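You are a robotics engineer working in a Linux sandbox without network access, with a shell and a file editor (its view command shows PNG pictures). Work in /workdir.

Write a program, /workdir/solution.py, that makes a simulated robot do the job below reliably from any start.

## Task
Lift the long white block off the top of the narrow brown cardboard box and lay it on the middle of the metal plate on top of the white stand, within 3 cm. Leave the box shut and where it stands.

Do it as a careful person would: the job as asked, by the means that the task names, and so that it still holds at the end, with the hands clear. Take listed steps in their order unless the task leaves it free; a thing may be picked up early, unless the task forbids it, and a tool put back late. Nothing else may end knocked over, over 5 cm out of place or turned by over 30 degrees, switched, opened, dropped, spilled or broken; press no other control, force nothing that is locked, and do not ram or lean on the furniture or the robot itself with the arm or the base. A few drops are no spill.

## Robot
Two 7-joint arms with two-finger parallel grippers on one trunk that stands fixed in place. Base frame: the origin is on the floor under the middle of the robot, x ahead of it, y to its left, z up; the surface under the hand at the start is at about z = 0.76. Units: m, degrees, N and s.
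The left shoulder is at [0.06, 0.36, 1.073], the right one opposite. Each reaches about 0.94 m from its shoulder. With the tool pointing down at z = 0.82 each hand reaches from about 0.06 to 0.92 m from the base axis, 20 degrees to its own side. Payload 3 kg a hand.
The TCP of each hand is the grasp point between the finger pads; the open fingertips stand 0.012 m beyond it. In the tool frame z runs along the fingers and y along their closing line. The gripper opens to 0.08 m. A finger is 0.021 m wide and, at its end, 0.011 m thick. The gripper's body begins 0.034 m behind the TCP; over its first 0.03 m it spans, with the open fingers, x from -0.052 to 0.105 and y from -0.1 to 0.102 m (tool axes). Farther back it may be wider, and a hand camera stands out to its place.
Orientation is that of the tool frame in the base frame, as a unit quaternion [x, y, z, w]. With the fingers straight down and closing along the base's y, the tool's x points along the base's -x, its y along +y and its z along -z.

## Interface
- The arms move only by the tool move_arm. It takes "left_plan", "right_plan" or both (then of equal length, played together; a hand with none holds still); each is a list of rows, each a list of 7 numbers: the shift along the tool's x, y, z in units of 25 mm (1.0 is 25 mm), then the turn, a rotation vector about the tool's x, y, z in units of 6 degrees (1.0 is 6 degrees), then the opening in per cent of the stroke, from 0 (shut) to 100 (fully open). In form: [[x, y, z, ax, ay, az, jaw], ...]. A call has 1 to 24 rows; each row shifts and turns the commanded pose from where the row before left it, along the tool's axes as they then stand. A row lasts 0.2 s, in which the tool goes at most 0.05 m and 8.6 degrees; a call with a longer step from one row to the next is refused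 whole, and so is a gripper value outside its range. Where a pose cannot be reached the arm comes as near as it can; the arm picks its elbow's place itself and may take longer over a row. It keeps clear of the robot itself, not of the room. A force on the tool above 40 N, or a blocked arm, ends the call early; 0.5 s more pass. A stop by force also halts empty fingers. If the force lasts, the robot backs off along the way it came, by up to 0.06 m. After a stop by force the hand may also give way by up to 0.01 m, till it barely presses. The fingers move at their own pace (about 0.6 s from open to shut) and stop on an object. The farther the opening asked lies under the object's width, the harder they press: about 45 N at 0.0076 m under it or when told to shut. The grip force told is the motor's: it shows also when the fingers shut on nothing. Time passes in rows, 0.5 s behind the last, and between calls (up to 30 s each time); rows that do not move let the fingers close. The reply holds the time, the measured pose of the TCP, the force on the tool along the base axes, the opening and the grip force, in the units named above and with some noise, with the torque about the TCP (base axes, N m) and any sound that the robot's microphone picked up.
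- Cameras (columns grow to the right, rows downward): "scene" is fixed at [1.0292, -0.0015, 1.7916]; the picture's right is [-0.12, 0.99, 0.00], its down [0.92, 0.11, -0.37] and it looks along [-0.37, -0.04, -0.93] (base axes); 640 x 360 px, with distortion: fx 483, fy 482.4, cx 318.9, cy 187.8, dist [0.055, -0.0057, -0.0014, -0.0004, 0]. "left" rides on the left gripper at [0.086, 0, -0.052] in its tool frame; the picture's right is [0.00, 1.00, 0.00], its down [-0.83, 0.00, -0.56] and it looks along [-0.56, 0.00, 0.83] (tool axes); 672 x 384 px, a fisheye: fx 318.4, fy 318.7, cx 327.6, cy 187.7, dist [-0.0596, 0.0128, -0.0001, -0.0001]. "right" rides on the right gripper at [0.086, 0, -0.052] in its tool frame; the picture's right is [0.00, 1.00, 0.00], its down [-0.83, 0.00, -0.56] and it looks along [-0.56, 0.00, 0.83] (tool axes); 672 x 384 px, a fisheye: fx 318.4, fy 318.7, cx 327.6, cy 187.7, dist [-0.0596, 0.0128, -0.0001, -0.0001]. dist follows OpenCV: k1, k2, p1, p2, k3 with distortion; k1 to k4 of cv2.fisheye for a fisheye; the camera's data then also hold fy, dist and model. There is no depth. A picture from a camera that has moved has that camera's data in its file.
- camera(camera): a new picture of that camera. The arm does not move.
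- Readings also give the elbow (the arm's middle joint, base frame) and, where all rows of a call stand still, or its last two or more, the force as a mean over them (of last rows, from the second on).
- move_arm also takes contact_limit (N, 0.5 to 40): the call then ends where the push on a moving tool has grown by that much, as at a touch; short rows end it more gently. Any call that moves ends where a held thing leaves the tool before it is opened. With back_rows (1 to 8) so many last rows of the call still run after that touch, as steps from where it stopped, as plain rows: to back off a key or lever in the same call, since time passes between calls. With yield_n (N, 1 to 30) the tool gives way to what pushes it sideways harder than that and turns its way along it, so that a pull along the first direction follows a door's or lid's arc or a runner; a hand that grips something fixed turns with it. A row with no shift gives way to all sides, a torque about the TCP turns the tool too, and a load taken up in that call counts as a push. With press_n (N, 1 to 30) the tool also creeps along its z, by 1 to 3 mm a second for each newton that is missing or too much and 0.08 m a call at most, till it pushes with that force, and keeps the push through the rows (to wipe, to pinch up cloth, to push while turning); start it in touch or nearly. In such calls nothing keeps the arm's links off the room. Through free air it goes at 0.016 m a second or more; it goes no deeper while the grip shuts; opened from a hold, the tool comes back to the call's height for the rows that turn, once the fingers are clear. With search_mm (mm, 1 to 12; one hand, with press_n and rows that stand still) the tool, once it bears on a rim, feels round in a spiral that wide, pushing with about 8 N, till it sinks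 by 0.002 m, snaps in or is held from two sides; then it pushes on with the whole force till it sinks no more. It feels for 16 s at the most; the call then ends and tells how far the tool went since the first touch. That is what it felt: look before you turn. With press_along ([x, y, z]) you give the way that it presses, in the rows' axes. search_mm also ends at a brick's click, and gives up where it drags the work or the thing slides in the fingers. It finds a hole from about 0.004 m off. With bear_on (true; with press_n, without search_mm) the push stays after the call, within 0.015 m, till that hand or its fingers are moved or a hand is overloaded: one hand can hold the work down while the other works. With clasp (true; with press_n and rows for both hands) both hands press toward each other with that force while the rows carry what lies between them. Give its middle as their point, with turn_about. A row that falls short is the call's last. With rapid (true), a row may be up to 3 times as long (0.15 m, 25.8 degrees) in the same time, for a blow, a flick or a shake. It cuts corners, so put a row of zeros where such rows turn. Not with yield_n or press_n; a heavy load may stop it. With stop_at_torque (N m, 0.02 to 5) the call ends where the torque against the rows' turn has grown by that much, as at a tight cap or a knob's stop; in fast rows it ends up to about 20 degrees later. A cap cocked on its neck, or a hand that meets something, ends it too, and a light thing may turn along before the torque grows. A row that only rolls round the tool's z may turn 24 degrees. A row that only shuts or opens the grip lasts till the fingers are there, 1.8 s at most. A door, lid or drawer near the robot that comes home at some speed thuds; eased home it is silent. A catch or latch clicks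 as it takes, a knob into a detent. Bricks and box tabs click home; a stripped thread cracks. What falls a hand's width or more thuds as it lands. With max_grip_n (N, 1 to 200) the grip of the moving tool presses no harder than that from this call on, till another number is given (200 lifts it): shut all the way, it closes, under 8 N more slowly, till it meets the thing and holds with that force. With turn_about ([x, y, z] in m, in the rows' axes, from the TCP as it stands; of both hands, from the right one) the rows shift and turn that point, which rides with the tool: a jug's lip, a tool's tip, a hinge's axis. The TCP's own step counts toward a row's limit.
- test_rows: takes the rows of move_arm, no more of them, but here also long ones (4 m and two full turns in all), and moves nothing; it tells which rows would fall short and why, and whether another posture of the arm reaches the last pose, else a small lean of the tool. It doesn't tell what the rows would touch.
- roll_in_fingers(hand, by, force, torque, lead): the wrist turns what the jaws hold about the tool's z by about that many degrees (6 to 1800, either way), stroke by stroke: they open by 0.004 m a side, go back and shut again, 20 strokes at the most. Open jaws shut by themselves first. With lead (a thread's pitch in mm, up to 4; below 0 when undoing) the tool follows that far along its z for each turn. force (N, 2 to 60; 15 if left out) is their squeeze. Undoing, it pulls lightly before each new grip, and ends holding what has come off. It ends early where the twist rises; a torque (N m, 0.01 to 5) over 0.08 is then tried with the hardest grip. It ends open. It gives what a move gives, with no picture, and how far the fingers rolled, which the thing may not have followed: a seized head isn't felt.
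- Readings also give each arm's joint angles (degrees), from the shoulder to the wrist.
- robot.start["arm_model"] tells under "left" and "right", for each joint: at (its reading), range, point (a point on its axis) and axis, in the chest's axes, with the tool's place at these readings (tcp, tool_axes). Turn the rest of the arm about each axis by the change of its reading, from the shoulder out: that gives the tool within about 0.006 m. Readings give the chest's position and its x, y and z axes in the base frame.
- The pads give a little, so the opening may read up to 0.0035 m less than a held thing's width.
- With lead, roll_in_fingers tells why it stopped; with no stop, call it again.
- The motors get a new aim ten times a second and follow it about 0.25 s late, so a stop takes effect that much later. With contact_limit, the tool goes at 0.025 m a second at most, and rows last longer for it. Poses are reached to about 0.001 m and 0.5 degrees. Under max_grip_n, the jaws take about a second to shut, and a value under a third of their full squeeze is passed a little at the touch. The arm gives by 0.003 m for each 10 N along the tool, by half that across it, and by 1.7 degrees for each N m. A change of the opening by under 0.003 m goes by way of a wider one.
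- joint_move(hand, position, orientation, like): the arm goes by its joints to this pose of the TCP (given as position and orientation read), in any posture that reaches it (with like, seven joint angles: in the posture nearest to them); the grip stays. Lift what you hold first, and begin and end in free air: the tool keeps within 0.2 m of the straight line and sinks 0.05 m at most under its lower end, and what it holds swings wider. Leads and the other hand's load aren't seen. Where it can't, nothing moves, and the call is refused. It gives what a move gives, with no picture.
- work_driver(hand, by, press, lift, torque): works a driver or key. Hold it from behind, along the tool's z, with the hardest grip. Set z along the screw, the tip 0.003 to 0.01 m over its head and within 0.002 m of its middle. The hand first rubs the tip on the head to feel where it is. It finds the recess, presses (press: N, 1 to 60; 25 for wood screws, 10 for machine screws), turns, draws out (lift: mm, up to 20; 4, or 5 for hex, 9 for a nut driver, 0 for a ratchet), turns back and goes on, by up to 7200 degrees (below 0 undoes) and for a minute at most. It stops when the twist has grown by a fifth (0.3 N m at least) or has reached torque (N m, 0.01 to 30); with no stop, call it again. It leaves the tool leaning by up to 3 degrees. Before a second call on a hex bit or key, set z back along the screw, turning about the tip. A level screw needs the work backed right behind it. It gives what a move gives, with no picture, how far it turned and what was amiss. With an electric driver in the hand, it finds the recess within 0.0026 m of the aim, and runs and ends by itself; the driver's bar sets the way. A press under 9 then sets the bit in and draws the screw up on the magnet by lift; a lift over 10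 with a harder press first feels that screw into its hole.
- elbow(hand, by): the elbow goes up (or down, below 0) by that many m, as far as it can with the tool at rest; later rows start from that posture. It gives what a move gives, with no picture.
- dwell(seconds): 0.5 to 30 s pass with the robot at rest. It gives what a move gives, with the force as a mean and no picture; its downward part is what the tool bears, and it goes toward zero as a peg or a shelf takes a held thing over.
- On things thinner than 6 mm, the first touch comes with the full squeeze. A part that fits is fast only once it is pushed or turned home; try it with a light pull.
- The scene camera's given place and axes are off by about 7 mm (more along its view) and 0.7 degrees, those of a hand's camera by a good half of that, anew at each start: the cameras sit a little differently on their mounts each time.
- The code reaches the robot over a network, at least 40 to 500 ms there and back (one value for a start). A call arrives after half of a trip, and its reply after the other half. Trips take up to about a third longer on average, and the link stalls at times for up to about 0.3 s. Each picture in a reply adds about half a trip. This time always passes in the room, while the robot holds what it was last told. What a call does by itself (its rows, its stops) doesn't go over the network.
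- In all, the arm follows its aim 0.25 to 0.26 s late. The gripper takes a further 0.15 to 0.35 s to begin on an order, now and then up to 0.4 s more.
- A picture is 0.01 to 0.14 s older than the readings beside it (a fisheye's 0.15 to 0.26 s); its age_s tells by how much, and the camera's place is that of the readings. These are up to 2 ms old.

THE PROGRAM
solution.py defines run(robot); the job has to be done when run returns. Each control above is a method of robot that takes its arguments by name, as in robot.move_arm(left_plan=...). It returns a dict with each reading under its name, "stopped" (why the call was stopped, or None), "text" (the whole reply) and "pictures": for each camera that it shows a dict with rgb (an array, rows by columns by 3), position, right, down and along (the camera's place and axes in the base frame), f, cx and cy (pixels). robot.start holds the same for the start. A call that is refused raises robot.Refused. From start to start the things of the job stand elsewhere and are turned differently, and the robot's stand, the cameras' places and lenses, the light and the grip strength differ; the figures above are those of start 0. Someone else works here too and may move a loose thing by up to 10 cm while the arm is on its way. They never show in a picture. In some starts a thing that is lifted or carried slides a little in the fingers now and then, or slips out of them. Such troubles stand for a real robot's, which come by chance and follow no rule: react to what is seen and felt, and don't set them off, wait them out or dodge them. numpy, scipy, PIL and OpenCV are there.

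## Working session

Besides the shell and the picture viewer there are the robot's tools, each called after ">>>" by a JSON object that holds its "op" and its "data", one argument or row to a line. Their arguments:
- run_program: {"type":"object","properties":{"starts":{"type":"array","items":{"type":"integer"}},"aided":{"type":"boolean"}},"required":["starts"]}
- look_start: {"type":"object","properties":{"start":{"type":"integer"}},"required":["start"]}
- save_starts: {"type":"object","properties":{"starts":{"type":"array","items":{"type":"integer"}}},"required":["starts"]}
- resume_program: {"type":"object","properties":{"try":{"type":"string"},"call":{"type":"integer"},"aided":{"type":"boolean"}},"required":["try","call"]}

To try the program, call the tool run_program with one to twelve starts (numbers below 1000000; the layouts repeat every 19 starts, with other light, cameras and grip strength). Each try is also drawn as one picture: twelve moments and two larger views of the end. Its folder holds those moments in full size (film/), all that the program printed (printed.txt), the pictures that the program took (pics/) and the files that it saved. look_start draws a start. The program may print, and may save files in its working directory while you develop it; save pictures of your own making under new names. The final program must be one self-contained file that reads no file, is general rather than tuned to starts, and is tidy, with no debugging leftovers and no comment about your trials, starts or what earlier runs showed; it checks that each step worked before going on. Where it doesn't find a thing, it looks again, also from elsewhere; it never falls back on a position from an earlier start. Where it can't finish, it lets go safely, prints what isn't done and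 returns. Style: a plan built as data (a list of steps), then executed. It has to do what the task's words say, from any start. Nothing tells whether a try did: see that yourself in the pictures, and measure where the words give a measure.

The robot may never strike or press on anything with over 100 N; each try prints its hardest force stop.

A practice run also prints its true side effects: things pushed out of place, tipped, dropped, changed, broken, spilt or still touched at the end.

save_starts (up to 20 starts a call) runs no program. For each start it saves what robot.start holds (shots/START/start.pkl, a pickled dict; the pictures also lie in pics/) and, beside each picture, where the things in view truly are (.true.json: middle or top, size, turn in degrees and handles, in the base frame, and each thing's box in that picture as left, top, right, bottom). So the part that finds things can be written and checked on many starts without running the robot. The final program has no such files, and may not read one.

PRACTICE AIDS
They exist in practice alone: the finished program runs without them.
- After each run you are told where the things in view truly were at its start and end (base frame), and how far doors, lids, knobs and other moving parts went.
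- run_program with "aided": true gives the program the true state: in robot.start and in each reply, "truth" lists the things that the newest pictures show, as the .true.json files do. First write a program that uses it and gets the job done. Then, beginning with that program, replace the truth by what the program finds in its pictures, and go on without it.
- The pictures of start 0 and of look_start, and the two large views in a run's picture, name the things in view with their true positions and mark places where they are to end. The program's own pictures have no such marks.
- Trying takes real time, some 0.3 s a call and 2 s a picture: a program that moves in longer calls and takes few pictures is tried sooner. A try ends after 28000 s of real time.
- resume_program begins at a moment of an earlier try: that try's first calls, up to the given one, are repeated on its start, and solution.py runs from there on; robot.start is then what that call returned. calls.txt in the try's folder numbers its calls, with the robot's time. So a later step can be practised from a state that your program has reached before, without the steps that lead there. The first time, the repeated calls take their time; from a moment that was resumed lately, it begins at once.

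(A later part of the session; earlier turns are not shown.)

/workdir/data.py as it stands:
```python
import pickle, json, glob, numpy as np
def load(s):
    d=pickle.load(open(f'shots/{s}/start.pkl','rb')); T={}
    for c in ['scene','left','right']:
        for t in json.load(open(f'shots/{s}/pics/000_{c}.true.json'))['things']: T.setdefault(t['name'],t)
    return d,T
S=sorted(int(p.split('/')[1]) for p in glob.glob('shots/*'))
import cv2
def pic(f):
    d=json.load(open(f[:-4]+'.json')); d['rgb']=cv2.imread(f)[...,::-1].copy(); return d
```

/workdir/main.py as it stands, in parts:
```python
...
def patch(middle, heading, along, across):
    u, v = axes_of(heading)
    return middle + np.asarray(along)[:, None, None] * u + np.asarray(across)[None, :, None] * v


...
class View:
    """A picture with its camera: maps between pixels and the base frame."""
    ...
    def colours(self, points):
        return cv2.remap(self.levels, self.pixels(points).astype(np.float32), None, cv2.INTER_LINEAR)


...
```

>>> {"op": "run_program", "data": {
  "starts": [21],
  "aided": true
}}

```text
start 21: the program ran to its end; ended at 129 s after 280 calls; force stops 0; side effects: none; picture: runs/015_start21/film.png
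truly, at the start (base frame, m): white block middle [0.618, 0.079, 0.883]; mounting plate top [0.9, -0.14, 0.928], turned -90.0 degrees; cardboard box lid middle [0.661, 0.055, 0.874], turned to -0.0 degrees (shut 0.0, open 150.0); cardboard box middle [0.657, 0.055, 0.816], turned -93.0 degrees; yellow sticky flag middle [0.535, -0.152, 0.777], turned 85.0 degrees; yellow sticky flag middle [0.599, -0.169, 0.779], turned 178.0 degrees; black board middle [0.634, -0.177, 0.768], turned -92.0 degrees; usb lead middle [0.666, 0.204, 0.764]
truly, at the end (base frame, m): white block middle [0.618, 0.079, 0.883]; mounting plate top [0.9, -0.14, 0.928], turned -90.0 degrees; cardboard box lid middle [0.661, 0.055, 0.874], turned to -0.0 degrees (shut 0.0, open 150.0); yellow sticky flag middle [0.535, -0.152, 0.777], turned 85.0 degrees; yellow sticky flag middle [0.599, -0.169, 0.779], turned 178.0 degrees; black board middle [0.634, -0.177, 0.768], turned -92.0 degrees; cardboard box middle [0.657, 0.055, 0.816], turned -93.0 degrees; usb lead middle [0.666, 0.204, 0.764]; flat usb plug middle [0.516, 0.356, 0.764], turned -5.0 degrees; home button middle [0.802, -0.14, 0.797], slid to -0.0 (shut 0.0, open 0.002); self test button middle [0.802, -0.116, 0.798], slid to -0.0 (shut 0.0, open 0.002); clear button middle [0.802, -0.162, 0.796], slid to -0.0 (shut 0.0, open 0.002); control box power switch middle [0.802, -0.187, 0.796], turned to 9.0 degrees (shut -9.0, open 9.0); data plug middle [0.612, 0.355, 0.764], turned 30.0 degrees; yellow sticky flag middle [0.574, -0.418, 0.76], turned 138.0 degrees
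truly, parts that move: cardboard box lid turns from 0 (shut) to 150 (open) degrees: -0 at the start, -0 to -0 on the way, -0 at the end; jog button slides from 0 (shut) to 3 (open) mm: -0 at the start, -0 to -0 on the way, -0 at the end; red stop knob slides from 0 (shut) to 7 (open) mm: 0 at the start, 0 to 0 on the way, 0 at the end; home button slides from 0 (shut) to 2 (open) mm: -0 at the start, -0 to -0 on the way, -0 at the end; self test button slides from 0 (shut) to 2 (open) mm: -0 at the start, -0 to -0 on the way, -0 at the end; clear button slides from 0 (shut) to 2 (open) mm: -0 at the start, -0 to -0 on the way, -0 at the end; control box power switch turns from -9 (shut) to 9 (open) degrees: 9 at the start, 9 to 9 on the way, 9 at the end
```

```bash
cd /workdir && cat runs/015_start21/scan.txt; ls runs/015_start21/pics/*left.png; cp $(ls runs/015_start21/pics/*left.png | tail -1) m.png
```

```text
[-300, -285, -273, -260, -245, -93, 45, 60, 75, 87]
right [ 0.6   -0.06   0.805] -15 ++++++++++
right [ 0.6   -0.06   0.805] 35 ++++++++++
right [ 0.6   -0.06   0.805] 50 +++++++++.
right [ 0.7   -0.06   0.805] -15 .++++++++.
right [ 0.7   -0.06   0.805] 35 +++++++++.
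right [ 0.7   -0.06   0.805] 50 +++++.++..
right [0.75  0.    0.805] -15 ...+++....
right [0.75  0.    0.805] 35 +++...+++.
right [0.75  0.    0.805] 50 +......+..
right [0.6   0.14  0.805] -15 ..++++++++
right [0.6   0.14  0.805] 35 +++++.++++
right [0.6   0.14  0.805] 50 +++++.+.++
right [0.7   0.14  0.805] -15 .....+....
right [0.7   0.14  0.805] 35 +++...+++.
right [0.7   0.14  0.805] 50 ......+++.
left [0.6  0.07 0.79] -15 ++++++++++
left [0.6  0.07 0.79] 35 +++++++++.
left [0.6  0.07 0.79] 50 ++++++++..
left [0.75 0.12 0.79] -15 ++++++++..
left [0.75 0.12 0.79] 35 ++++++++..
left [0.75 0.12 0.79] 50 ++...++...
left [0.6  0.27 0.79] -15 +++++++++.
left [0.6  0.27 0.79] 35 ++++++++..
left [0.6  0.27 0.79] 50 +++++++...
left [0.7  0.27 0.79] -15 ++++++++..
left [0.7  0.27 0.79] 35 +++++++...
left [0.7  0.27 0.79] 50 +++++++...
[ 0.5008 -0.1478  1.0993] [ 0.9999945  -0.00099999  0.00099999  0.00299998]
runs/015_start21/pics/000_left.png
runs/015_start21/pics/302_left.png
```

View /workdir/m.png

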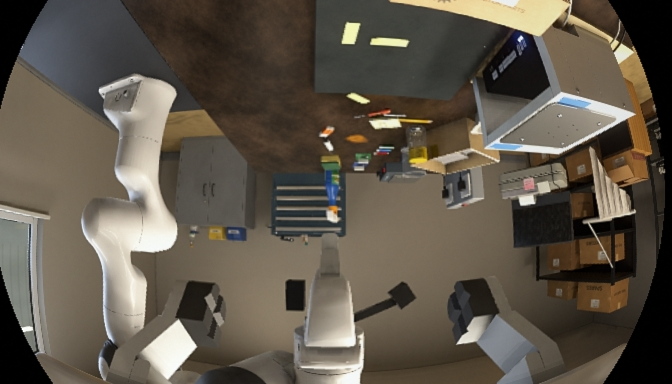

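```bash
cd /workdir && python3 - <<'EOF'
import main as X
from data import *
out=[]
for f,b in [('runs/013_start2/pics/034_right.png',(0.614,0.119,0.776)),('runs/013_start2/pics/054_right.png',(0.614,0.119,0.776)),('runs/014_start2/pics/035_right.png',(0.621,0.128,0.776)),('runs/014_start10/pics/035_right.png',(0.671,-0.051,0.793)),('runs/013_start2/pics/038_right.png',(0.614,0.119,0.776))]:
    v=X.View(pic(f))
    im=v.colours(X.patch(np.array(b),0,np.arange(0.09,-0.09,-0.0005),np.arange(0.06,-0.06,-0.0005)))
    out.append((255*(im[...,::-1]/255.)**0.55).astype(np.uint8))
cv2.imwrite('m.png',np.hstack(out))
EOF
grep zerr runs/013_start2/log.txt runs/014_start2/log.txt
```

```text
runs/013_start2/log.txt:  -> held [-0.0001  0.0061] sag 0.0012 zerr 0.0015233950261210882
runs/014_start2/log.txt:  -> held [-0.0003  0.0058] sag 0.0017 zerr 0.002580638589370743
```

View /workdir/m.png

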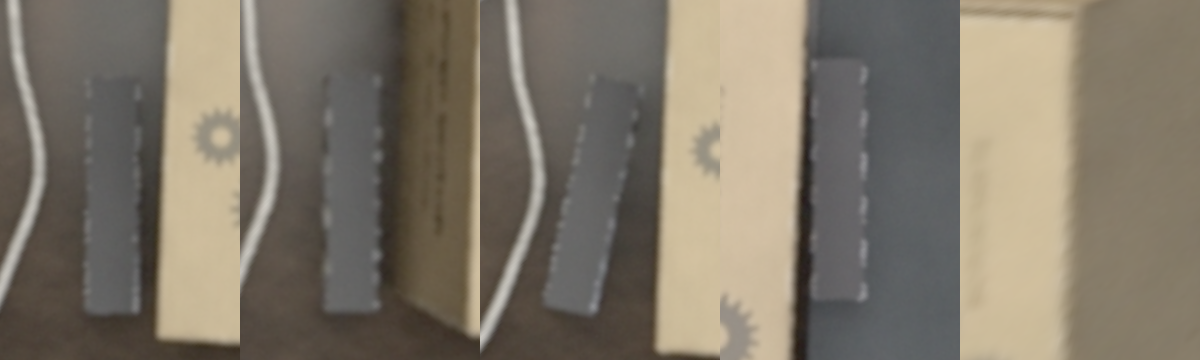

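```bash
cd /workdir; ls; cat main.py
```

```text
base_v1.py
data.py
devtail.py
exp.py
explore1.py
explore2.py
finders.py
inject.py
kin.py
m.png
m_left_0.png
m_left_10.png
m_right_0.png
m_right_10.png
m_scene_0.png
m_scene_10.png
main.py
mk.py
mont.py
pics
runs
scan.py
shots
show.py
solution.py
start0
stats_.py
t1.py
t10.py
t11.py
t12.py
t13.py
t14.py
t2.py
t3.py
t4.py
t5.py
t6.py
t7.py
t8.py
t9.py
vis.py
z.png
"""Lift the white block off the cardboard box and lay it on the middle of the stand's plate.

The plate is near the end of the arm's reach, so the hand leans forward with its camera on
top, where it looks straight down. The block is soft and is held lightly; only its top face
is white. If it slips out, it is looked for and picked up again from where it has landed.
Lengths are in m and angles in degrees; a heading is a direction in the floor's plane.
"""
from collections import namedtuple
from itertools import product

import cv2
import numpy as np
from scipy.spatial import cKDTree
from scipy.spatial.transform import Rotation

UP = np.array([0.0, 0.0, 1.0])
TABLE_Z = 0.76

# The shapes of the things. The plate's marks are given from its middle, as x + iy.
LENGTH, WIDTH, THICKNESS = 0.117, 0.024, 0.016
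LID_SIZE = (0.196, 0.071)
BOARD_THICKNESS = 0.017
STAND_SIZE, STAND_AHEAD = (0.30, 0.25), 0.053
SCREWS = [0.060 + 0.058j, -0.051 - 0.058j, 0.060 - 0.058j, -0.051 + 0.058j]
HOLES = [0.0096 + 0.0305 * np.exp(1j * np.radians(a)) for a in range(30, 360, 60)]

# The robot.
LEAN = 33.0         # of the fingers from the vertical
STEEP = 50.0        # the lean with which the fingertips get to the foot of a wall
REACH = 0.898       # from the shoulder to the TCP at that lean, with a little to spare
TIP_DROP = 0.0158   # from the TCP down to the fingers' lowest edge at that lean
AJAR, OPEN = 68, 100
GRIP_N, TOUCH_N = 8, 2.5

GOOD_ENOUGH, ALLOWED = 0.018, 0.03
MAX_SETBACKS = 10

Seen = namedtuple("Seen", "middle heading size score")  # a level rectangle: a thing's top
Grip = namedtuple("Grip", "point heading")
Step = namedtuple("Step", "name action again")


class Setback(Exception):
    """A step did not have its effect."""


class OutOfReach(Setback):
    """There is no way to grip the block where it lies."""


# ---------------------------------------------------------------- geometry

def axes_of(heading):
    c, s = np.cos(np.radians(heading)), np.sin(np.radians(heading))
    return np.array([c, s, 0.0]), np.array([-s, c, 0.0])


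def wrapped(angle):
    return (angle + 180) % 360 - 180


def apart(a, b):
    """The distance between two points as seen from above."""
    return float(np.linalg.norm((a - b)[:2]))


def at_height(point, z):
    return np.array([point[0], point[1], z])


def patch(middle, heading, along, across):
    u, v = axes_of(heading)
    return middle + np.asarray(along)[:, None, None] * u + np.asarray(across)[None, :, None] * v


def over(thing, points, margin=0.0):
    """Which points lie in the thing's outline as seen from above."""
    local = (points - thing.middle) @ np.transpose(axes_of(thing.heading))
    return np.all(np.abs(local) < np.array(thing.size) / 2 + margin, axis=-1)


def orientation(heading, lean):
    return Rotation.from_euler("ZYX", [heading, -lean, 180], degrees=True)


def grid(xs, ys, zs):
    return np.stack(np.meshgrid(xs, ys, zs), -1).reshape(-1, 3)


# Points on the half-open fingers, the gripper's body and its camera, in the tool's axes.
HAND_POINTS = np.vstack([
    grid([-0.0105, 0.0105], [-0.039, -0.027, 0.027, 0.039], [0.012]),
    grid([-0.015, 0.015], [-0.06, 0.06], [-0.015]),
    grid(np.linspace(-0.052, 0.035, 8), np.linspace(-0.102, 0.102, 15), [-0.034, -0.07, -0.11]),
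    grid(np.linspace(0.035, 0.105, 8), np.linspace(-0.03, 0.03, 5), [-0.034, -0.07]),
])


# ---------------------------------------------------------------- seeing

class View:
    """A picture with its camera: maps between pixels and the base frame."""

    def __init__(self, picture):
        self.rgb = np.ascontiguousarray(picture["rgb"], dtype=np.uint8)
        self.levels = self.rgb.astype(np.float32)
        self.place = np.array(picture["position"], float)
        self.axes = np.array([picture[k] for k in ("right", "down", "along")], float)
        self.focal = np.array([picture["f"], picture.get("fy", picture["f"])], float)
        self.centre = np.array([picture["cx"], picture["cy"]], float)
        self.dist = np.array(picture.get("dist", np.zeros(5)), float)
        self.fisheye = picture.get("model") == "fisheye"

    def pixels(self, points):
        v = (points - self.place) @ self.axes.T
        if self.fisheye:
            r = np.hypot(v[..., 0], v[..., 1]) + 1e-12
            angle = np.arctan2(r, v[..., 2])
            bent = angle * np.polyval([*self.dist[3::-1], 1.0], angle ** 2)
            xy = v[..., :2] * (bent / r)[..., None]
        else:
            k1, k2, p1, p2, k3 = self.dist
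            x, y = (np.clip(v[..., i] / np.maximum(v[..., 2], 1e-6), -1.5, 1.5) for i in (0, 1))
            r2 = x * x + y * y
            gain = np.polyval([k3, k2, k1, 1.0], r2)
            xy = np.stack([x * gain + 2 * p1 * x * y + p2 * (r2 + 2 * x * x),
                           y * gain + 2 * p2 * x * y + p1 * (r2 + 2 * y * y)], -1)
        return xy * self.focal + self.centre

    def slopes(self, pixels):
        """How far each pixel's ray runs in x and y for each metre that it falls."""
        xy = ((np.asarray(pixels, float) - self.centre) / self.focal).reshape(-1, 1, 2)
        undistort = cv2.fisheye.undistortPoints if self.fisheye else cv2.undistortPoints
        xy = undistort(xy, np.eye(3), self.dist).reshape(-1, 2)
        rays = np.column_stack([xy, np.ones(len(xy))]) @ self.axes
        return rays[:, :2] / np.maximum(-rays[:, 2:], 1e-3)

    def point(self, slope, depth):
        return self.place + depth * np.array([slope[0], slope[1], -1.0])

    def colours(self, points):
        return cv2.remap(self.levels, self.pixels(points).astype(np.float32), None, cv2.INTER_LINEAR)


def dark_spots(view):
    """Pixels of the small dark spots that have a light surface all round them."""
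    grey = view.levels.mean(2)
    contrast = np.zeros_like(grey)
    for radius in (3, 5, 8, 12, 18):
        ring = cv2.circle(np.zeros((2 * radius + 1,) * 2, np.uint8), (radius, radius), radius, 1)
        around = cv2.erode(cv2.GaussianBlur(grey, (0, 0), 0.6), ring)
        inside = cv2.GaussianBlur(grey, (0, 0), radius / 4)
        contrast = np.maximum(contrast, (around - inside) * (around > 70))
    rows, cols = np.nonzero((contrast == cv2.dilate(contrast, np.ones((7, 7)))) & (contrast > 5))
    return np.column_stack([cols, rows])[np.argsort(-contrast[rows, cols])[:90]]


def plate_in(view):
    """The plate, known by its four screws and its ring of holes; None if it isn't seen."""
    pixels = dark_spots(view)
    if len(pixels) < 6:
        return None
    slopes = view.slopes(pixels)
    spots, tree, marks = slopes @ [1, 1j], cKDTree(slopes), np.array(SCREWS + HOLES)
    first, second = np.nonzero(~np.eye(len(spots), dtype=bool))
    best, plate = 5.5, None
    for a, b in (SCREWS[:2], SCREWS[2:]):
        gain = (spots[first] - spots[second]) / (a - b)
        height = view.place[2] - 1 / (np.abs(gain) + 1e-9) - TABLE_Z
        likely = (height > 0.06) & (height < 0.28)
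        if not likely.any():
            continue
        gain = gain[likely, None]
        expected = spots[first[likely], None] + gain * (marks - a)
        miss, nearest = tree.query(np.stack([expected.real, expected.imag], -1))
        miss /= 0.004 * np.abs(gain) + 1 / view.focal[0]
        scores = np.clip(1 - miss ** 2, 0, None).sum(1)
        k = scores.argmax()
        if scores[k] > best:
            best, hit = scores[k], miss[k] < 1
            scale, origin = np.polyfit(marks[hit], spots[nearest[k][hit]], 1)
            middle = view.point([origin.real, origin.imag], 1 / abs(scale))
            plate = Seen(middle, np.degrees(np.angle(scale)), (0.18, 0.18), best)
    return plate


def light_outlines(view):
    """The outlines, in pixels, of what is whiter than each of many thresholds, leads left out."""
    white = cv2.GaussianBlur(view.rgb.min(2), (0, 0), 0.7)
    lead = int(np.clip(0.003 * view.focal[0] / (view.place[2] - TABLE_Z), 2, 6)) * 2 + 1
    white = cv2.morphologyEx(white, cv2.MORPH_OPEN, np.ones((lead, lead), np.uint8))
    for threshold in range(60, 255, 8):
        mask = (white > threshold).astype(np.uint8)
        for outline in cv2.findContours(mask, cv2.RETR_LIST, cv2.CHAIN_APPROX_NONE)[0]:
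            if len(outline) > 60 and cv2.contourArea(outline, True) < 0:
                yield outline[:, 0]


def colourless(colours):
    channels = np.moveaxis(colours, -1, 0).copy()
    return channels.min(0) > 0.7 * channels.max(0)


def dark_grey(colours):
    return colourless(colours) & (colours[..., 1] < 110)


def is_white(view, bar):
    strip = view.colours(patch(bar.middle, bar.heading, np.linspace(-0.045, 0.045, 30), [-0.003, 0.003]))
    colour = np.median(strip.reshape(-1, 3), 0)
    return colour.max() > 130 and colourless(colour) and strip.min(-1).std() < 15


def white_bars(view):
    """White blobs of the block's shape. Its length gives their height; the score is how
    many thresholds show them."""
    pixel, groups = 1 / view.focal[0], []
    for outline in light_outlines(view):
        slopes = view.slopes(outline).astype(np.float32)
        slope, (long, short), heading = cv2.minAreaRect(slopes)
        if long < short:
            long, short, heading = short, long, heading + 90
        depth = LENGTH / (long + pixel)
        bar = Seen(view.point(slope, depth), heading, (LENGTH, short * depth), 1)
        if (0.012 < bar.size[1] < 0.042 and -0.05 < bar.middle[2] - TABLE_Z < 0.26
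                and cv2.contourArea(slopes) > 0.8 * long * short):
            for place, group in groups:
                if np.linalg.norm(np.subtract(slope, place)) < 0.15 * long:
                    group.append(bar)
                    break
            else:
                groups.append((slope, [bar]))
    bars = [group[len(group) // 2]._replace(score=len(group)) for _, group in groups]
    return [bar for bar in bars if bar.score >= 2 and is_white(view, bar)]


def rectangle_in(view, near, size, span, step, fill=None, lighter=False):
    """The best outline of that size on the level of near and within span of it. It is found
    by its edges, so also white on white. fill tells which colours may lie inside; with
    lighter, only edges that fall off outward count."""
    half_l, half_w, n = (round(x / step) for x in (size[0] / 2, size[1] / 2, span))
    along, across = (np.arange(-n - half - 4, n + half + 5) * step for half in (half_l, half_w))
    beyond = np.hypot(*np.mgrid[-n:n + 1, -n:n + 1]) > n

    def edges(image, dx, dy, sign):
        change = cv2.Sobel(cv2.blur(image, (1, 7) if dx else (7, 1)), -1, dx, dy)
        change = cv2.transform(change, np.full((1, 3), -0.6 * sign)) if lighter else np.linalg.norm(change, axis=2)
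        return np.maximum(change, 0) / (np.abs(change) + 48)

    def shifted(image, i, j):
        return image[half_l + 4 + i:, half_w + 4 + j:][:2 * n + 1, :2 * n + 1]

    best = Seen(near, 0.0, size, -np.inf)
    for heading in np.arange(-90, 90, 3.0):
        image = view.colours(patch(near, heading, along, across))
        rim, clutter = 1.0, ~fill(image) if fill else 0
        for sign in (1, -1):
            side, end = edges(image, 1, 0, sign), edges(image, 0, 1, sign)
            sides = cv2.dilate(cv2.blur(side, (1, 2 * half_l - 8)), np.ones((1, 2)))
            ends = cv2.dilate(cv2.blur(end, (max(2 * half_w - 8, 4), 1)), np.ones((3, 1)))
            rim = rim * shifted(sides, 0, sign * half_w) * shifted(ends, sign * half_l, 0)
            clutter = np.maximum(clutter, np.maximum(side, end))
        clutter = cv2.blur(clutter, (max(2 * half_w - 9, 3), 2 * half_l - 9))
        score = np.abs(rim) ** 0.25 - shifted(clutter, 0, 0) - beyond
        i, j = np.unravel_index(score.argmax(), score.shape)
        if score[i, j] > best.score:
            u, v = axes_of(heading)
            best = Seen(near + step * ((i - n) * u + (j - n) * v), heading, size, float(score[i, j]))
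    return best


def block_on(view, surfaces, span, step, **looks):
    """The best outline of the block lying flat or on its side, near one of those points."""
    ways = product(surfaces, [(WIDTH, THICKNESS), (THICKNESS, WIDTH)])
    return max((rectangle_in(view, surface + height * UP, (LENGTH, width), span, step, **looks)
                for surface, (width, height) in ways), key=lambda bar: bar.score)


def held_end(view, root, heading, width):
    """The far end of the held block's top, from the point root on it just ahead of the
    fingers (ahead, left, up); None if it isn't seen. Its width gives its distance."""
    u, v = axes_of(heading)
    depth, pixel = view.place[2] - root[2], 1 / view.focal[0]
    seed, ends = tuple(view.pixels(root).tolist()), []
    for outline in light_outlines(view):
        if cv2.pointPolygonTest(outline, seed, False) > 0:
            slopes = view.slopes(outline)
            ahead, left = slopes @ u[:2], slopes @ v[:2]
            near = left[np.abs(ahead - (root - view.place) @ u / depth) < 0.02]
            far = left[np.abs(ahead - ahead.max() + 0.05) < 0.02]
            if len(near) and len(far) and abs((np.ptp(near) + pixel) * depth / width - 1) < 0.2:
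                slope = ahead.max() * u + (far.max() + far.min()) / 2 * v
                end = view.point(slope, width / (np.ptp(far) + pixel)) - root
                ends.append([end @ u, end @ v, end[2]])
    return np.median(ends, 0) if len(ends) >= 3 else None


# ---------------------------------------------------------------- moving

class Arm:
    """One arm. Its heading is counted on past a full turn, as the wrist has to turn."""

    def __init__(self, robot, side):
        self.robot, self.side = robot, side
        self.sign = 1 if side == "left" else -1
        self.shoulder = np.array([0.06, 0.36 * self.sign, 1.073])
        self.heading, self.jaw = 180.0 * self.sign, OPEN
        self.note(robot.start)

    def note(self, reply):
        self.position = np.array(reply[self.side + "_position"], float)
        self.turned = Rotation.from_quat(reply[self.side + "_orientation"])
        self.opening = float(reply[self.side + "_gripper_width"])
        self.stopped = reply["stopped"]
        x, y, z = self.turned.apply([1, 0, 0])
        self.heading += wrapped(np.degrees(np.arctan2(y, x)) - self.heading)
        self.lean = np.degrees(np.arcsin(z))

    def outward(self, point):
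        """The heading from the shoulder to the point."""
        x, y, _ = point - self.shoulder
        return np.degrees(np.arctan2(y, x))

    def rows(self, targets, heading, lean, step, turn):
        """Rows along straight lines through the targets; the hand turns on the first."""
        rows, start, turned = [], self.position, self.turned
< truncated lines 371-520 >
...e edges."""
        stand, bars = self.stand(), []
        for bar in white_bars(view):
            ray = bar.middle - view.place
            at_top = view.place + ray * (stand.middle[2] - view.place[2]) / ray[2]
            if near is None:
                likely = bar.middle[2] > TABLE_Z + 0.05 and bar.score >= 3
            else:
                likely = apart(bar.middle, near) < within and not self.ruled_out(bar)
            if likely and not over(stand, np.array([bar.middle, at_top]), margin=0.005).any():
                bars.append(bar)
        return max(bars, key=lambda bar: bar.score, default=None)

    def block_on_plate(self, view):
        if apart(view.place, self.plate.middle) > 0.2:
            return None
        front = self.plate.middle - 0.04 * axes_of(self.plate.heading)[0]
        block = block_on(view, [front], 0.09, 0.001, fill=colourless)
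        return block if block.score > 0.55 else None

    def overturned_block(self, view):
        """The block with a dark face up: it is darker than the box, but lighter than the
        table and the board."""
        block = block_on(view, [self.first_seen - THICKNESS * UP], 0.12, 0.002, fill=dark_grey)
        if block.score > 0.7:
            return block
        table = at_height(view.place, TABLE_Z + (self.z_error or 0.0))
        block = block_on(view, [table, table + BOARD_THICKNESS * UP], 0.2, 0.002, fill=dark_grey, lighter=True)
        return block if block.score > 0.32 and not self.ruled_out(block) else None

    def ruled_out(self, block):
        return any(apart(block.middle, place) < 0.03 for place in self.mistaken)

    def block_in(self, view, near, within):
        block = self.white_block(view, near, within)
        if not block and self.grip and view.fisheye:
            block = self.block_on_plate(view) or self.overturned_block(view)
        return block

    def measure_lid(self):
        for z in (TABLE_Z + 0.36, TABLE_Z + 0.43):
            view = self.view_of(self.first_seen, z)
            lid = view and rectangle_in(view, self.first_seen - THICKNESS * UP, LID_SIZE, 0.12, 0.002)
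            if lid and lid.score > 0.3:
                return lid
        raise Setback("the box isn't seen")

    def choose_grip(self):
        """As near the block's middle as the reach to the plate and the things about it allow."""
        arm, block = self.arm, self.block
        outward = arm.outward(block.middle)
        headings = [h for h in block.heading % 180 + 180 * np.arange(-3, 3) if -70 < (h - outward) * arm.sign < 290]
        headings.sort(key=lambda h: abs(wrapped(h - outward)) + 0.2 * abs(h - arm.heading))
        least = float(np.clip(apart(arm.shoulder, self.plate.middle) - REACH, 0, 0.045))
        for heading in headings:
            for back in np.linspace(least, 0.046, 5):
                point = block.middle - back * axes_of(heading)[0]
                if (self.lowest_z(point, heading) < point[2]
                        and arm.can_reach([at_height(point, self.safe_z()), point], heading)):
                    return Grip(point, heading)
        raise OutOfReach("the hand can't get at the block where it lies")

    def choose_tow(self, side, goal):
        """Where the shut fingertips can press on the block's half that is nearer to the goal."""
        block, lid = self.block, self.lid
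        along = axes_of(block.heading)[0]
        along *= np.sign(along @ (goal - block.middle))
        for heading, out, ahead in product((lid.heading - 90 * side, lid.heading), (0, 0.008), (0.03, 0.048)):
            point = block.middle + ahead * along - (0.002 + out) * axes_of(heading)[0] + (TIP_DROP - 0.003) * UP
            path = [at_height(point, self.safe_z()), point, at_height(goal, point[2])]
            if self.lowest_z(point, heading, STEEP) < point[2] and self.arm.can_reach(path, heading, STEEP):
                return Grip(point, heading)
        raise Setback("not even the fingertips can get at the block")

    def tow_block(self):
        """Draws the block along under the fingertips, to beside the near end of the box."""
        lid, carrier = self.lid, self.arm
        u, v = axes_of(lid.heading)
        side = 1 if (self.block.middle - lid.middle) @ v > 0 else -1
        goal = lid.middle - (LID_SIZE[0] / 2 + 0.05) * u + side * (LID_SIZE[1] / 2 + 0.055) * v
        self.get_ready(next(arm for arm in self.arms if arm.sign == side))
        arm, tow = self.arm, self.choose_tow(side, goal)
        z = tow.point[2] - (self.z_error or 0.0)
        arm.set_jaws(0)
        self.travel(at_height(tow.point, self.lid.middle[2] + 0.04), tow.heading, STEEP)
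        if not arm.feel_down(z - 0.02) or arm.position[2] > z + 0.025:
            raise Setback("the fingertips did not land on the block")
        arm.go(at_height(goal, arm.position[2]), lean=STEEP, step=0.01)
        arm.rise(self.safe_z())
        arm.set_jaws(AJAR)
        self.get_ready(carrier)
        self.block = self.block._replace(middle=at_height(goal + 0.03 * u, self.block.middle[2]))

    def set_down(self, z):
        """Lowers the block till it rests, with the TCP at about z, and lets go of it."""
        arm = self.arm
        for force in (TOUCH_N, 1.6 * TOUCH_N, 2.4 * TOUCH_N):
            touched = arm.feel_down(z - 0.025, force)
            if not arm.holds():
                raise Setback("the block slipped out")
            if not touched:
                raise Setback("there is nothing under the block")
            if arm.position[2] < z + 0.005:
                break
        arm.set_jaws(AJAR)
        if arm.opening < 0.04:
            raise Setback("the fingers did not open")
        arm.go(arm.position + 0.04 * UP, step=0.02)

    def empty_hand(self):
        """Lays a block that is still held back where it was taken from."""
        arm = self.arm
        if arm.jaw == 0:
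            arm.note(self.robot.dwell(seconds=0.5))
        if arm.holds():
            z = max(arm.position[2], self.grip.point[2] + 0.01)
            arm.go(at_height(self.grip.point, z), heading=self.grip.heading, step=0.025)
            self.set_down(self.grip.point[2])
        if arm.jaw == 0:
            arm.set_jaws(AJAR)

    # The steps.

    def find_plate(self):
        for view in self.views([], first_time=self.plate is None):
            plate = plate_in(view)
            if plate:
                self.plate = plate
                return
        raise Setback("the plate isn't seen")

    def choose_arm(self):
        self.get_ready(min(self.arms, key=lambda arm: apart(arm.shoulder, self.plate.middle)))

    def measure_plate(self):
        outward = axes_of(self.arm.outward(self.plate.middle))[0]
        for back, height in ((0.015, 0.14), (0.06, 0.12), (0.04, 0.19)):
            view = self.view_of(self.plate.middle - back * outward, self.plate_z() + height)
            plate = view and plate_in(view)
            if plate:
                self.plate = plate
                return
        raise Setback("the plate isn't seen from near by")

    def find_block(self):
        self.empty_hand()
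        near, spots = None, []
        if self.block:
            near = self.arm.position if self.grip else self.block.middle
            spots = [(near, self.safe_z() + 0.08)] + self.beside_plate()
        for view in self.views(spots, first_time=self.block is None):
            block = self.block_in(view, near, within=0.35)
            if block:
                self.block = block
                if self.first_seen is None:
                    self.first_seen = block.middle
                return
        self.mistaken = []
        raise Setback("the block isn't seen")

    def measure_block(self):
        """Looks at the block from high over it; the box is measured if it may be in the way."""
        if self.on_plate():
            return
        for z in (self.safe_z() + 0.01, self.safe_z() + 0.09):
            view = self.view_of(self.block.middle, z)
            block = view and self.block_in(view, self.block.middle, within=0.15)
            if block:
                self.block = block
                if block.middle[2] < self.first_seen[2] - 0.055:
                    self.lid = self.measure_lid()
                elif not self.on_plate():
                    self.first_seen = block.middle
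                return
        self.mistaken.append(self.block.middle)
        raise Setback("the block isn't where it seemed to be")

    def free_block(self):
        """A block that has landed too near the box or the stand is first drawn clear."""
        try:
            self.choose_grip()
        except OutOfReach:
            if not self.lid:
                raise
            self.tow_block()
            self.measure_block()

    def reach_block(self):
        """Looks once more from just over the block, then sinks till the fingertips touch."""
        arm = self.arm
        for _ in range(3):
            grip = self.choose_grip()
            hover = self.block.middle - 0.028 * axes_of(grip.heading)[0] + 0.055 * UP
            hover[2] = max(hover[2], self.lowest_z(hover, grip.heading))
            arm.jaw = AJAR
            if apart(arm.position, hover) < 0.03 and abs(arm.heading - grip.heading) < 10:
                arm.go(hover, heading=grip.heading)
            else:
                self.travel(hover, grip.heading)
            block = self.block_in(arm.look(), self.block.middle, within=0.12)
            if not block and not self.grip:
                raise Setback("the block isn't there any more")
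            before, self.block = self.block, block or self.block
            if apart(before.middle, self.block.middle) < 0.012:
                break
        grip = self.choose_grip()
        arm.go(at_height(grip.point, hover[2] - 0.005), heading=grip.heading)
        top = self.block.middle[2] - (self.z_error or 0.0)
        if not arm.feel_down(top - 0.032):
            raise Setback("the fingers found nothing for the block to lie on")
        if arm.position[2] > top + (0.022 if self.z_error is None else 0.009):
            raise Setback("the hand met something over the block")
        touch = arm.position[2]
        arm.go(at_height(grip.point, touch + 0.0015))
        self.grip = Grip(arm.position, grip.heading)

    def grip_block(self):
        arm = self.arm
        arm.set_jaws(0)
        if not arm.holds():
            arm.set_jaws(AJAR)
            raise Setback("the fingers shut on no block")
        if self.z_error is None:
            self.z_error = self.block.middle[2] - (self.grip.point[2] - 0.0015 - TIP_DROP + THICKNESS)

    def lift_block(self):
        """Lifts the block over the plate's level and sees how it sits in the fingers."""
        arm, block = self.arm, self.block
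        arm.go(at_height(arm.position, self.plate_z() + TIP_DROP + 0.032), step=0.02)
        if not arm.holds():
            raise Setback("the block slipped out")
        flat = block.size[1] > (WIDTH + THICKNESS) / 2
        planned = block.middle - self.grip.point
        root = arm.position + 0.022 * axes_of(arm.heading)[0] + planned[2] * UP
        end = held_end(arm.look(), root, arm.heading, WIDTH if flat else THICKNESS)
        self.held, self.sag = np.array(axes_of(arm.heading)) @ planned, 0.0
        if end is not None:
            self.held = np.array([np.hypot(0.022 + end[0], end[2]) - LENGTH / 2, end[1]])
            self.sag = abs(end[2])
        beyond_reach = apart(arm.shoulder, self.plate.middle) - self.held[0] - REACH
        if (self.sag > 0.014 or beyond_reach > 0.012) and self.regrips < 2:
            self.regrips += 1
            raise Setback("the block has shifted in the fingers")

    def carry_block(self):
        arm = self.arm
        heading = arm.outward(self.plate.middle)
        u, v = axes_of(heading)
        back = max(self.held[0], apart(arm.shoulder, self.plate.middle) - REACH - 0.004)
        aim = self.plate.middle - back * u - self.held[1] * v
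        if self.sag > 0.008:
            arm.go(arm.position + self.sag * UP, step=0.02)
        arm.go(at_height(aim, arm.position[2]), heading=heading, step=0.025)
        if not arm.holds():
            raise Setback("the block slipped out")

    def lay_block(self):
        self.set_down(self.plate_z() + TIP_DROP + 0.0015)

    def check_block(self):
        """Measures how far from the plate's middle the block lies."""
        self.arm.jaw = OPEN
        for point, z in self.beside_plate() + [(self.plate.middle, self.plate_z() + 0.12)]:
            view = self.view_of(point, z)
            block = view and self.block_on_plate(view)
            if block:
                self.block = block
                miss = apart(block.middle, self.plate.middle)
                if miss > (GOOD_ENOUGH if self.regrips < 4 else ALLOWED):
                    self.regrips += 1
                    raise Setback(f"the block lies {miss * 100:.1f} cm off the plate's middle")
                print(f"The block lies {miss * 100:.1f} cm from the plate's middle.")
                return
        raise Setback("the block isn't seen on the plate")

    def withdraw(self):
        arm = self.arm
        if self.ready:
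            self.travel(np.array([0.62, 0.24 * arm.sign, TABLE_Z + 0.39]), 0)

    def give_up(self):
        for action in (self.empty_hand, self.withdraw):
            try:
                action()
            except (Setback, self.robot.Refused) as why:
                print(f"While clearing the hand: {why}.")


# Each step names the one to go back to if it fails.
PLAN = [
    Step("find the plate", Job.find_plate, again="find the plate"),
    Step("choose an arm", Job.choose_arm, again="choose an arm"),
    Step("measure the plate", Job.measure_plate, again="find the plate"),
    Step("find the block", Job.find_block, again="find the block"),
    Step("measure the block", Job.measure_block, again="find the block"),
    Step("make room to grip it", Job.free_block, again="choose an arm"),
    Step("reach the block", Job.reach_block, again="find the block"),
    Step("grip the block", Job.grip_block, again="find the block"),
    Step("lift the block", Job.lift_block, again="find the block"),
    Step("carry the block", Job.carry_block, again="find the block"),
    Step("lay the block on the plate", Job.lay_block, again="find the block"),
    Step("check where it lies", Job.check_block, again="find the block"),
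    Step("withdraw", Job.withdraw, again="withdraw"),
]


def run(robot):
    job, names = Job(robot), [step.name for step in PLAN]
    at = setbacks = 0
    while at < len(PLAN):
        step = PLAN[at]
        try:
            step.action(job)
            at += 1
        except (Setback, robot.Refused) as why:
            print(f"Could not {step.name}: {why}.")
            setbacks += 1
            if setbacks > MAX_SETBACKS:
                job.give_up()
                print("Not done: " + ", ".join(names[at:]) + ".")
                return
            at = names.index(step.again)
    print("Done.")
```

```bash
cd /workdir; cat mk.py; cat inject.py; cat devtail.py 2>/dev/null; cat kin.py
```

```text
# builds solution.py = main + logging (+ injected test faults):  mk.py 3:R 4:L 5:C0.5 ...
import sys
from data import load
cases={}
for a in sys.argv[1:]:
    s,c=a.split(':'); cases[tuple(round(x,3) for x in load(int(s))[0]['left_position'])]=c
src=open('main.py').read()+open('devtail.py').read()
if cases: src+='\n_CASES=%r\n'%cases+open('inject.py').read()
open('solution.py','w').write(src)
def _inject(st):
    state = {"done": False}
    def act(job):
        if state["done"]: return st.action(job)
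        state["done"] = True
        here = np.array(job.robot.start["left_position"])
        c = _CASES[min(_CASES, key=lambda k: np.linalg.norm(here - k))]
        T = {t["name"]: t for t in job.robot.start["truth"]}
        arm = job.arm; lid = np.array(T["cardboard box lid"]["centre"]); p = arm.position.copy(); h = arm.heading
        x = float(c[1:] or 0)
        if c[0] in "RL":
            p[1] = lid[1] - 0.035 * (p[0] - lid[0]) + (0.0355 + x / 1000) * (1 if c[0] == "L" else -1)
        elif c[0] in "NF":
            p[0] = lid[0] + (0.098 + x / 1000) * (1 if c[0] == "F" else -1) - job.held[0]
        else:
            p[:2] += x * (job.plate.middle - p)[:2]; h += x * (arm.outward(job.plate.middle) - h)
        _log("INJECT", c, p)
        arm.go(p, heading=h, step=0.025)
        arm.play([[0, 0, 0, 0, 0, 0, 60]]); arm.play([[0, 0, 0, 0, 0, 0, 0]])
        raise Setback("test release " + c)
    return st._replace(action=act)
PLAN[:] = [_inject(s) if s.name.startswith("carry") else s for s in PLAN]


# ---- dev logging
def _log(*a):
    with open("log.txt", "a") as f:
        f.write(" ".join(str(x) for x in a) + "\n")
np.set_printoptions(precision=4, suppress=True, legacy="1.25")
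class _Spy:
    def __init__(s, r): s.r = r; s.start = r.start; s.Refused = r.Refused
    def __getattr__(s, n):
        def f(**k):
            r = getattr(s.r, n)(**k)
            tr = [(t["centre"], t["top_z"]) for t in r.get("truth", []) if t["name"] == "white block"]
            side = "left" if "left_plan" in k else "right"
            if n == "move_arm":
                _log("   mv", r["clock"], side[0], r[side + "_position"], r[side + "_gripper_width"], r[side + "_finger_force"], (r["stopped"] or "")[:75], tr)
            elif n == "test_rows":
                if "every row" not in r["text"]: _log("   test", r["text"][:200])
            else: _log("   " + n, k, tr)
            return r
        return f
def _wrap(st):
    def act(job):
        _log(st.name)
        try: st.action(job)
        except Exception as e: _log("  !!", repr(e)); raise
        finally:
            if st.name.startswith(("find the b", "measure the b", "reach", "check")): _log("  ->", job.block, job.lid or "")
            if st.name.endswith("the plate") and "lay" not in st.name: _log("  ->", job.plate)
            if st.name.startswith("lift"): _log("  -> held", job.held, "sag %.4f" % job.sag, "zerr", job.z_error)
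    return st._replace(action=act)
PLAN[:] = [_wrap(s) for s in PLAN]
_run = run
def run(robot): _run(_Spy(robot))
import pickle, numpy as np
from scipy.spatial.transform import Rotation as R
from scipy.optimize import least_squares
d=pickle.load(open('shots/18/start.pkl','rb'))
def fk(m,q):
    Rm=np.eye(3); t=np.zeros(3)
    for a,p,ax,qq in zip(m['at'],m['point'],m['axis'],q):
        r=R.from_rotvec(np.radians(qq-a)*np.array(ax)/np.linalg.norm(ax)).as_matrix(); p=np.array(p)
        t=t+Rm@(p-r@p); Rm=Rm@r
    return Rm@m['tcp']+t+d['chest position'], Rm@np.array(m['tool_axes']).T
def ori(yaw,tilt):
    return (R.from_euler('z',yaw,degrees=True)*R.from_euler('y',-tilt,degrees=True)*R.from_euler('x',180,degrees=True)).as_matrix()
def ik(h,p,Rt,q0=None):
    m=d['arm_model'][h]; rg=np.array(m['range'])
    q0=np.array([20,30,0,70,0,110,-170.]) if q0 is None else q0
    def f(q):
        pp,RR=fk(m,q); return np.r_[(pp-p)*1000,np.degrees(R.from_matrix(RR@Rt.T).as_rotvec())*5,(q-q0)*0.002]
    s=least_squares(f,q0,bounds=(rg[:,0],rg[:,1])); return s.x,np.linalg.norm(s.fun[:6])
if __name__=='__main__':
  for P in [(0.95,-0.14),(0.9,0.01),(0.9,-0.09)]:
    for tilt in [20,25,30,35,40]:
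      for off in [0.02,0.035]:
        yaw=np.degrees(np.arctan2(P[1]+.36,P[0]-.06)); u=np.array([np.cos(np.radians(yaw)),np.sin(np.radians(yaw)),0])
        q,e=ik('right',np.array([*P,0.947])-off*u,ori(yaw,tilt))
        print(P,tilt,off,q.round(0),round(e,1))
  for B in [(0.634,0.188),(0.612,0.011),(0.717,0.059),(0.649,0.174)]:
    q,e=ik('right',np.array([B[0]-.03,B[1],0.893]),ori(-2,33)); print(B,q.round(0),round(e,1))
```

```bash
cd /workdir; cp base_v1.py solution.py; sed -n 285,470p main.py
```

```text
    for outline in light_outlines(view):
        if cv2.pointPolygonTest(outline, seed, False) > 0:
            slopes = view.slopes(outline)
            ahead, left = slopes @ u[:2], slopes @ v[:2]
            near = left[np.abs(ahead - (root - view.place) @ u / depth) < 0.02]
            far = left[np.abs(ahead - ahead.max() + 0.05) < 0.02]
            if len(near) and len(far) and abs((np.ptp(near) + pixel) * depth / width - 1) < 0.2:
                slope = ahead.max() * u + (far.max() + far.min()) / 2 * v
                end = view.point(slope, width / (np.ptp(far) + pixel)) - root
                ends.append([end @ u, end @ v, end[2]])
    return np.median(ends, 0) if len(ends) >= 3 else None


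# ---------------------------------------------------------------- moving

class Arm:
    """One arm. Its heading is counted on past a full turn, as the wrist has to turn."""

    def __init__(self, robot, side):
        self.robot, self.side = robot, side
        self.sign = 1 if side == "left" else -1
        self.shoulder = np.array([0.06, 0.36 * self.sign, 1.073])
        self.heading, self.jaw = 180.0 * self.sign, OPEN
        self.note(robot.start)

    def note(self, reply):
        self.position = np.array(reply[self.side + "_position"], float)
        self.turned = Rotation.from_quat(reply[self.side + "_orientation"])
        self.opening = float(reply[self.side + "_gripper_width"])
        self.stopped = reply["stopped"]
        x, y, z = self.turned.apply([1, 0, 0])
        self.heading += wrapped(np.degrees(np.arctan2(y, x)) - self.heading)
        self.lean = np.degrees(np.arcsin(z))

    def outward(self, point):
        """The heading from the shoulder to the point."""
        x, y, _ = point - self.shoulder
        return np.degrees(np.arctan2(y, x))

    def rows(self, targets, heading, lean, step, turn):
        """Rows along straight lines through the targets; the hand turns on the first."""
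        rows, start, turned = [], self.position, self.turned
        angles, goal = np.array([self.heading, self.lean]), np.array([heading, lean])
        for target in targets:
            n = int(np.ceil(max(np.linalg.norm(target - start) / step, np.abs(goal - angles).sum() / turn, 1)))
            for k in range(1, n + 1):
                after = orientation(*(angles + (goal - angles) * k / n))
                shift = turned.inv().apply((target - start) / n) / 0.025
                twist = (turned.inv() * after).as_rotvec(degrees=True) / 6
                rows.append([*shift.tolist(), *twist.tolist(), self.jaw])
                turned = after
            start, angles = target, goal
        return rows

    def can_reach(self, targets, heading, lean=LEAN):
        rows = self.rows(targets, heading, lean, step=0.15, turn=30)
        return "every row is in reach" in self.robot.test_rows(**{self.side + "_plan": rows})["text"]

    def play(self, rows, **options):
        """Runs the rows; false if something stopped them."""
        for i in range(0, len(rows), 24):
            self.note(self.robot.move_arm(**{self.side + "_plan": rows[i:i + 24]}, **options))
            if self.stopped:
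                return False
        return True

    def go(self, *targets, heading=None, lean=LEAN, step=0.04):
        """Moves through free air and checks that the hand has arrived."""
        heading = self.heading if heading is None else heading
        if not self.play(self.rows(targets, heading, lean, step, turn=7)):
            raise Setback(self.stopped)
        if np.linalg.norm(self.position - targets[-1]) > 0.012 or abs(self.heading - heading) > 6:
            raise Setback("the hand fell short of its aim")

    def rise(self, z):
        if self.position[2] < z - 0.01:
            self.go(at_height(self.position, z), lean=self.lean)

    def feel_down(self, z, force=TOUCH_N):
        """Sinks slowly toward that height; true if something ended it on the way."""
        rows = self.rows([at_height(self.position, z)], self.heading, self.lean, step=0.004, turn=7)
        return not self.play(rows, contact_limit=force)

    def set_jaws(self, opening):
        self.jaw = opening
        self.play([[0, 0, 0, 0, 0, 0, opening]], max_grip_n=GRIP_N)

    def holds(self):
        return self.jaw == 0 and 0.009 < self.opening < 0.032

    def look(self, camera=None):
        camera = camera or self.side
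        return View(self.robot.camera(camera=camera)["pictures"][camera])


# ---------------------------------------------------------------- the job

class Job:
    """The steps, and what has been learnt of the room so far."""

    def __init__(self, robot):
        self.robot = robot
        self.arms = [Arm(robot, "right"), Arm(robot, "left")]
        self.ready = False          # whether the working arm has been turned to its work
        self.plate = self.block = self.lid = None
        self.first_seen = None      # the block's place on the box
        self.mistaken = []          # places where a close look showed no block
        self.z_error = None         # the hand camera's error in height, learnt by touch
        self.grip = None
        self.held = None            # the block's middle from the TCP (ahead, left)
        self.sag = 0.0
        self.regrips = 0

    # What is known of the room.

    def plate_z(self):
        return self.plate.middle[2] - (self.z_error or 0.0)

    def stand(self):
        middle = self.plate.middle + STAND_AHEAD * axes_of(self.plate.heading)[0]
        return Seen(middle, self.plate.heading, STAND_SIZE, self.plate.score)

    def on_plate(self):
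        return over(self.plate, self.block.middle) and self.block.middle[2] > self.plate.middle[2]

    def safe_z(self):
        """A height at which the empty hand passes over everything."""
        return self.plate_z() + 0.08 if self.plate else TABLE_Z + 0.36

    def lowest_z(self, point, heading, lean=LEAN):
        """How low the TCP may go there before the hand meets a thing that stands over the block."""
        hand = orientation(heading, lean).apply(HAND_POINTS)
        z = TABLE_Z
        for thing in (self.stand(), self.lid):
            if thing and thing.middle[2] > self.block.middle[2]:
                inside = over(thing, point + hand, margin=0.006)
                if inside.any():
                    z = max(z, thing.middle[2] + 0.006 - hand[inside, 2].min())
        return z

    # Getting about and looking.

    def get_ready(self, arm):
        """Takes the other hand aside and turns this one's camera to the front."""
        if self.ready and arm is self.arm:
            return
        if self.ready:
            self.arm.rise(TABLE_Z + 0.40)
        idle = self.arms[arm is self.arms[0]]
        idle.go(np.array([0.42, 0.46 * idle.sign, TABLE_Z + 0.44]), heading=0 if self.ready else None, lean=0)
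        self.arm = arm
        arm.go(np.array([0.56, 0.24 * arm.sign, TABLE_Z + 0.39]), heading=0, lean=0)
        self.ready = True

    def travel(self, target, heading, lean=LEAN):
        """Up, across and down, as far as these are needed."""
        z = self.safe_z()
        self.arm.rise(z)
        across = [at_height(target, z)] if target[2] < z - 0.01 else []
        self.arm.go(*across, target, heading=heading, lean=lean)

    def view_of(self, point, z):
        """A picture from straight over the point with the TCP at z; None if out of reach."""
        self.get_ready(self.arm)
        heading = self.arm.outward(point)
        target = at_height(point, z) - 0.05 * axes_of(heading)[0]
        if not self.arm.can_reach([target], heading):
            return None
        self.travel(target, heading)
        return self.arm.look()

    def views(self, spots, first_time):
        """Pictures from the fixed camera and from over the spots, then from all over the table."""
        if first_time:
            yield from map(View, self.robot.start["pictures"].values())
        yield self.arm.look("scene")
        table = [(np.array([x, y, 0.0]), TABLE_Z + 0.38) for x in (0.62, 0.82) for y in (0, -0.22, 0.22)]
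        for point, z in spots + table:
            view = self.view_of(point, z)
            if view:
                yield view
                yield self.arm.look("scene")

    def beside_plate(self):
        """Spots from which the plate doesn't glare."""
```

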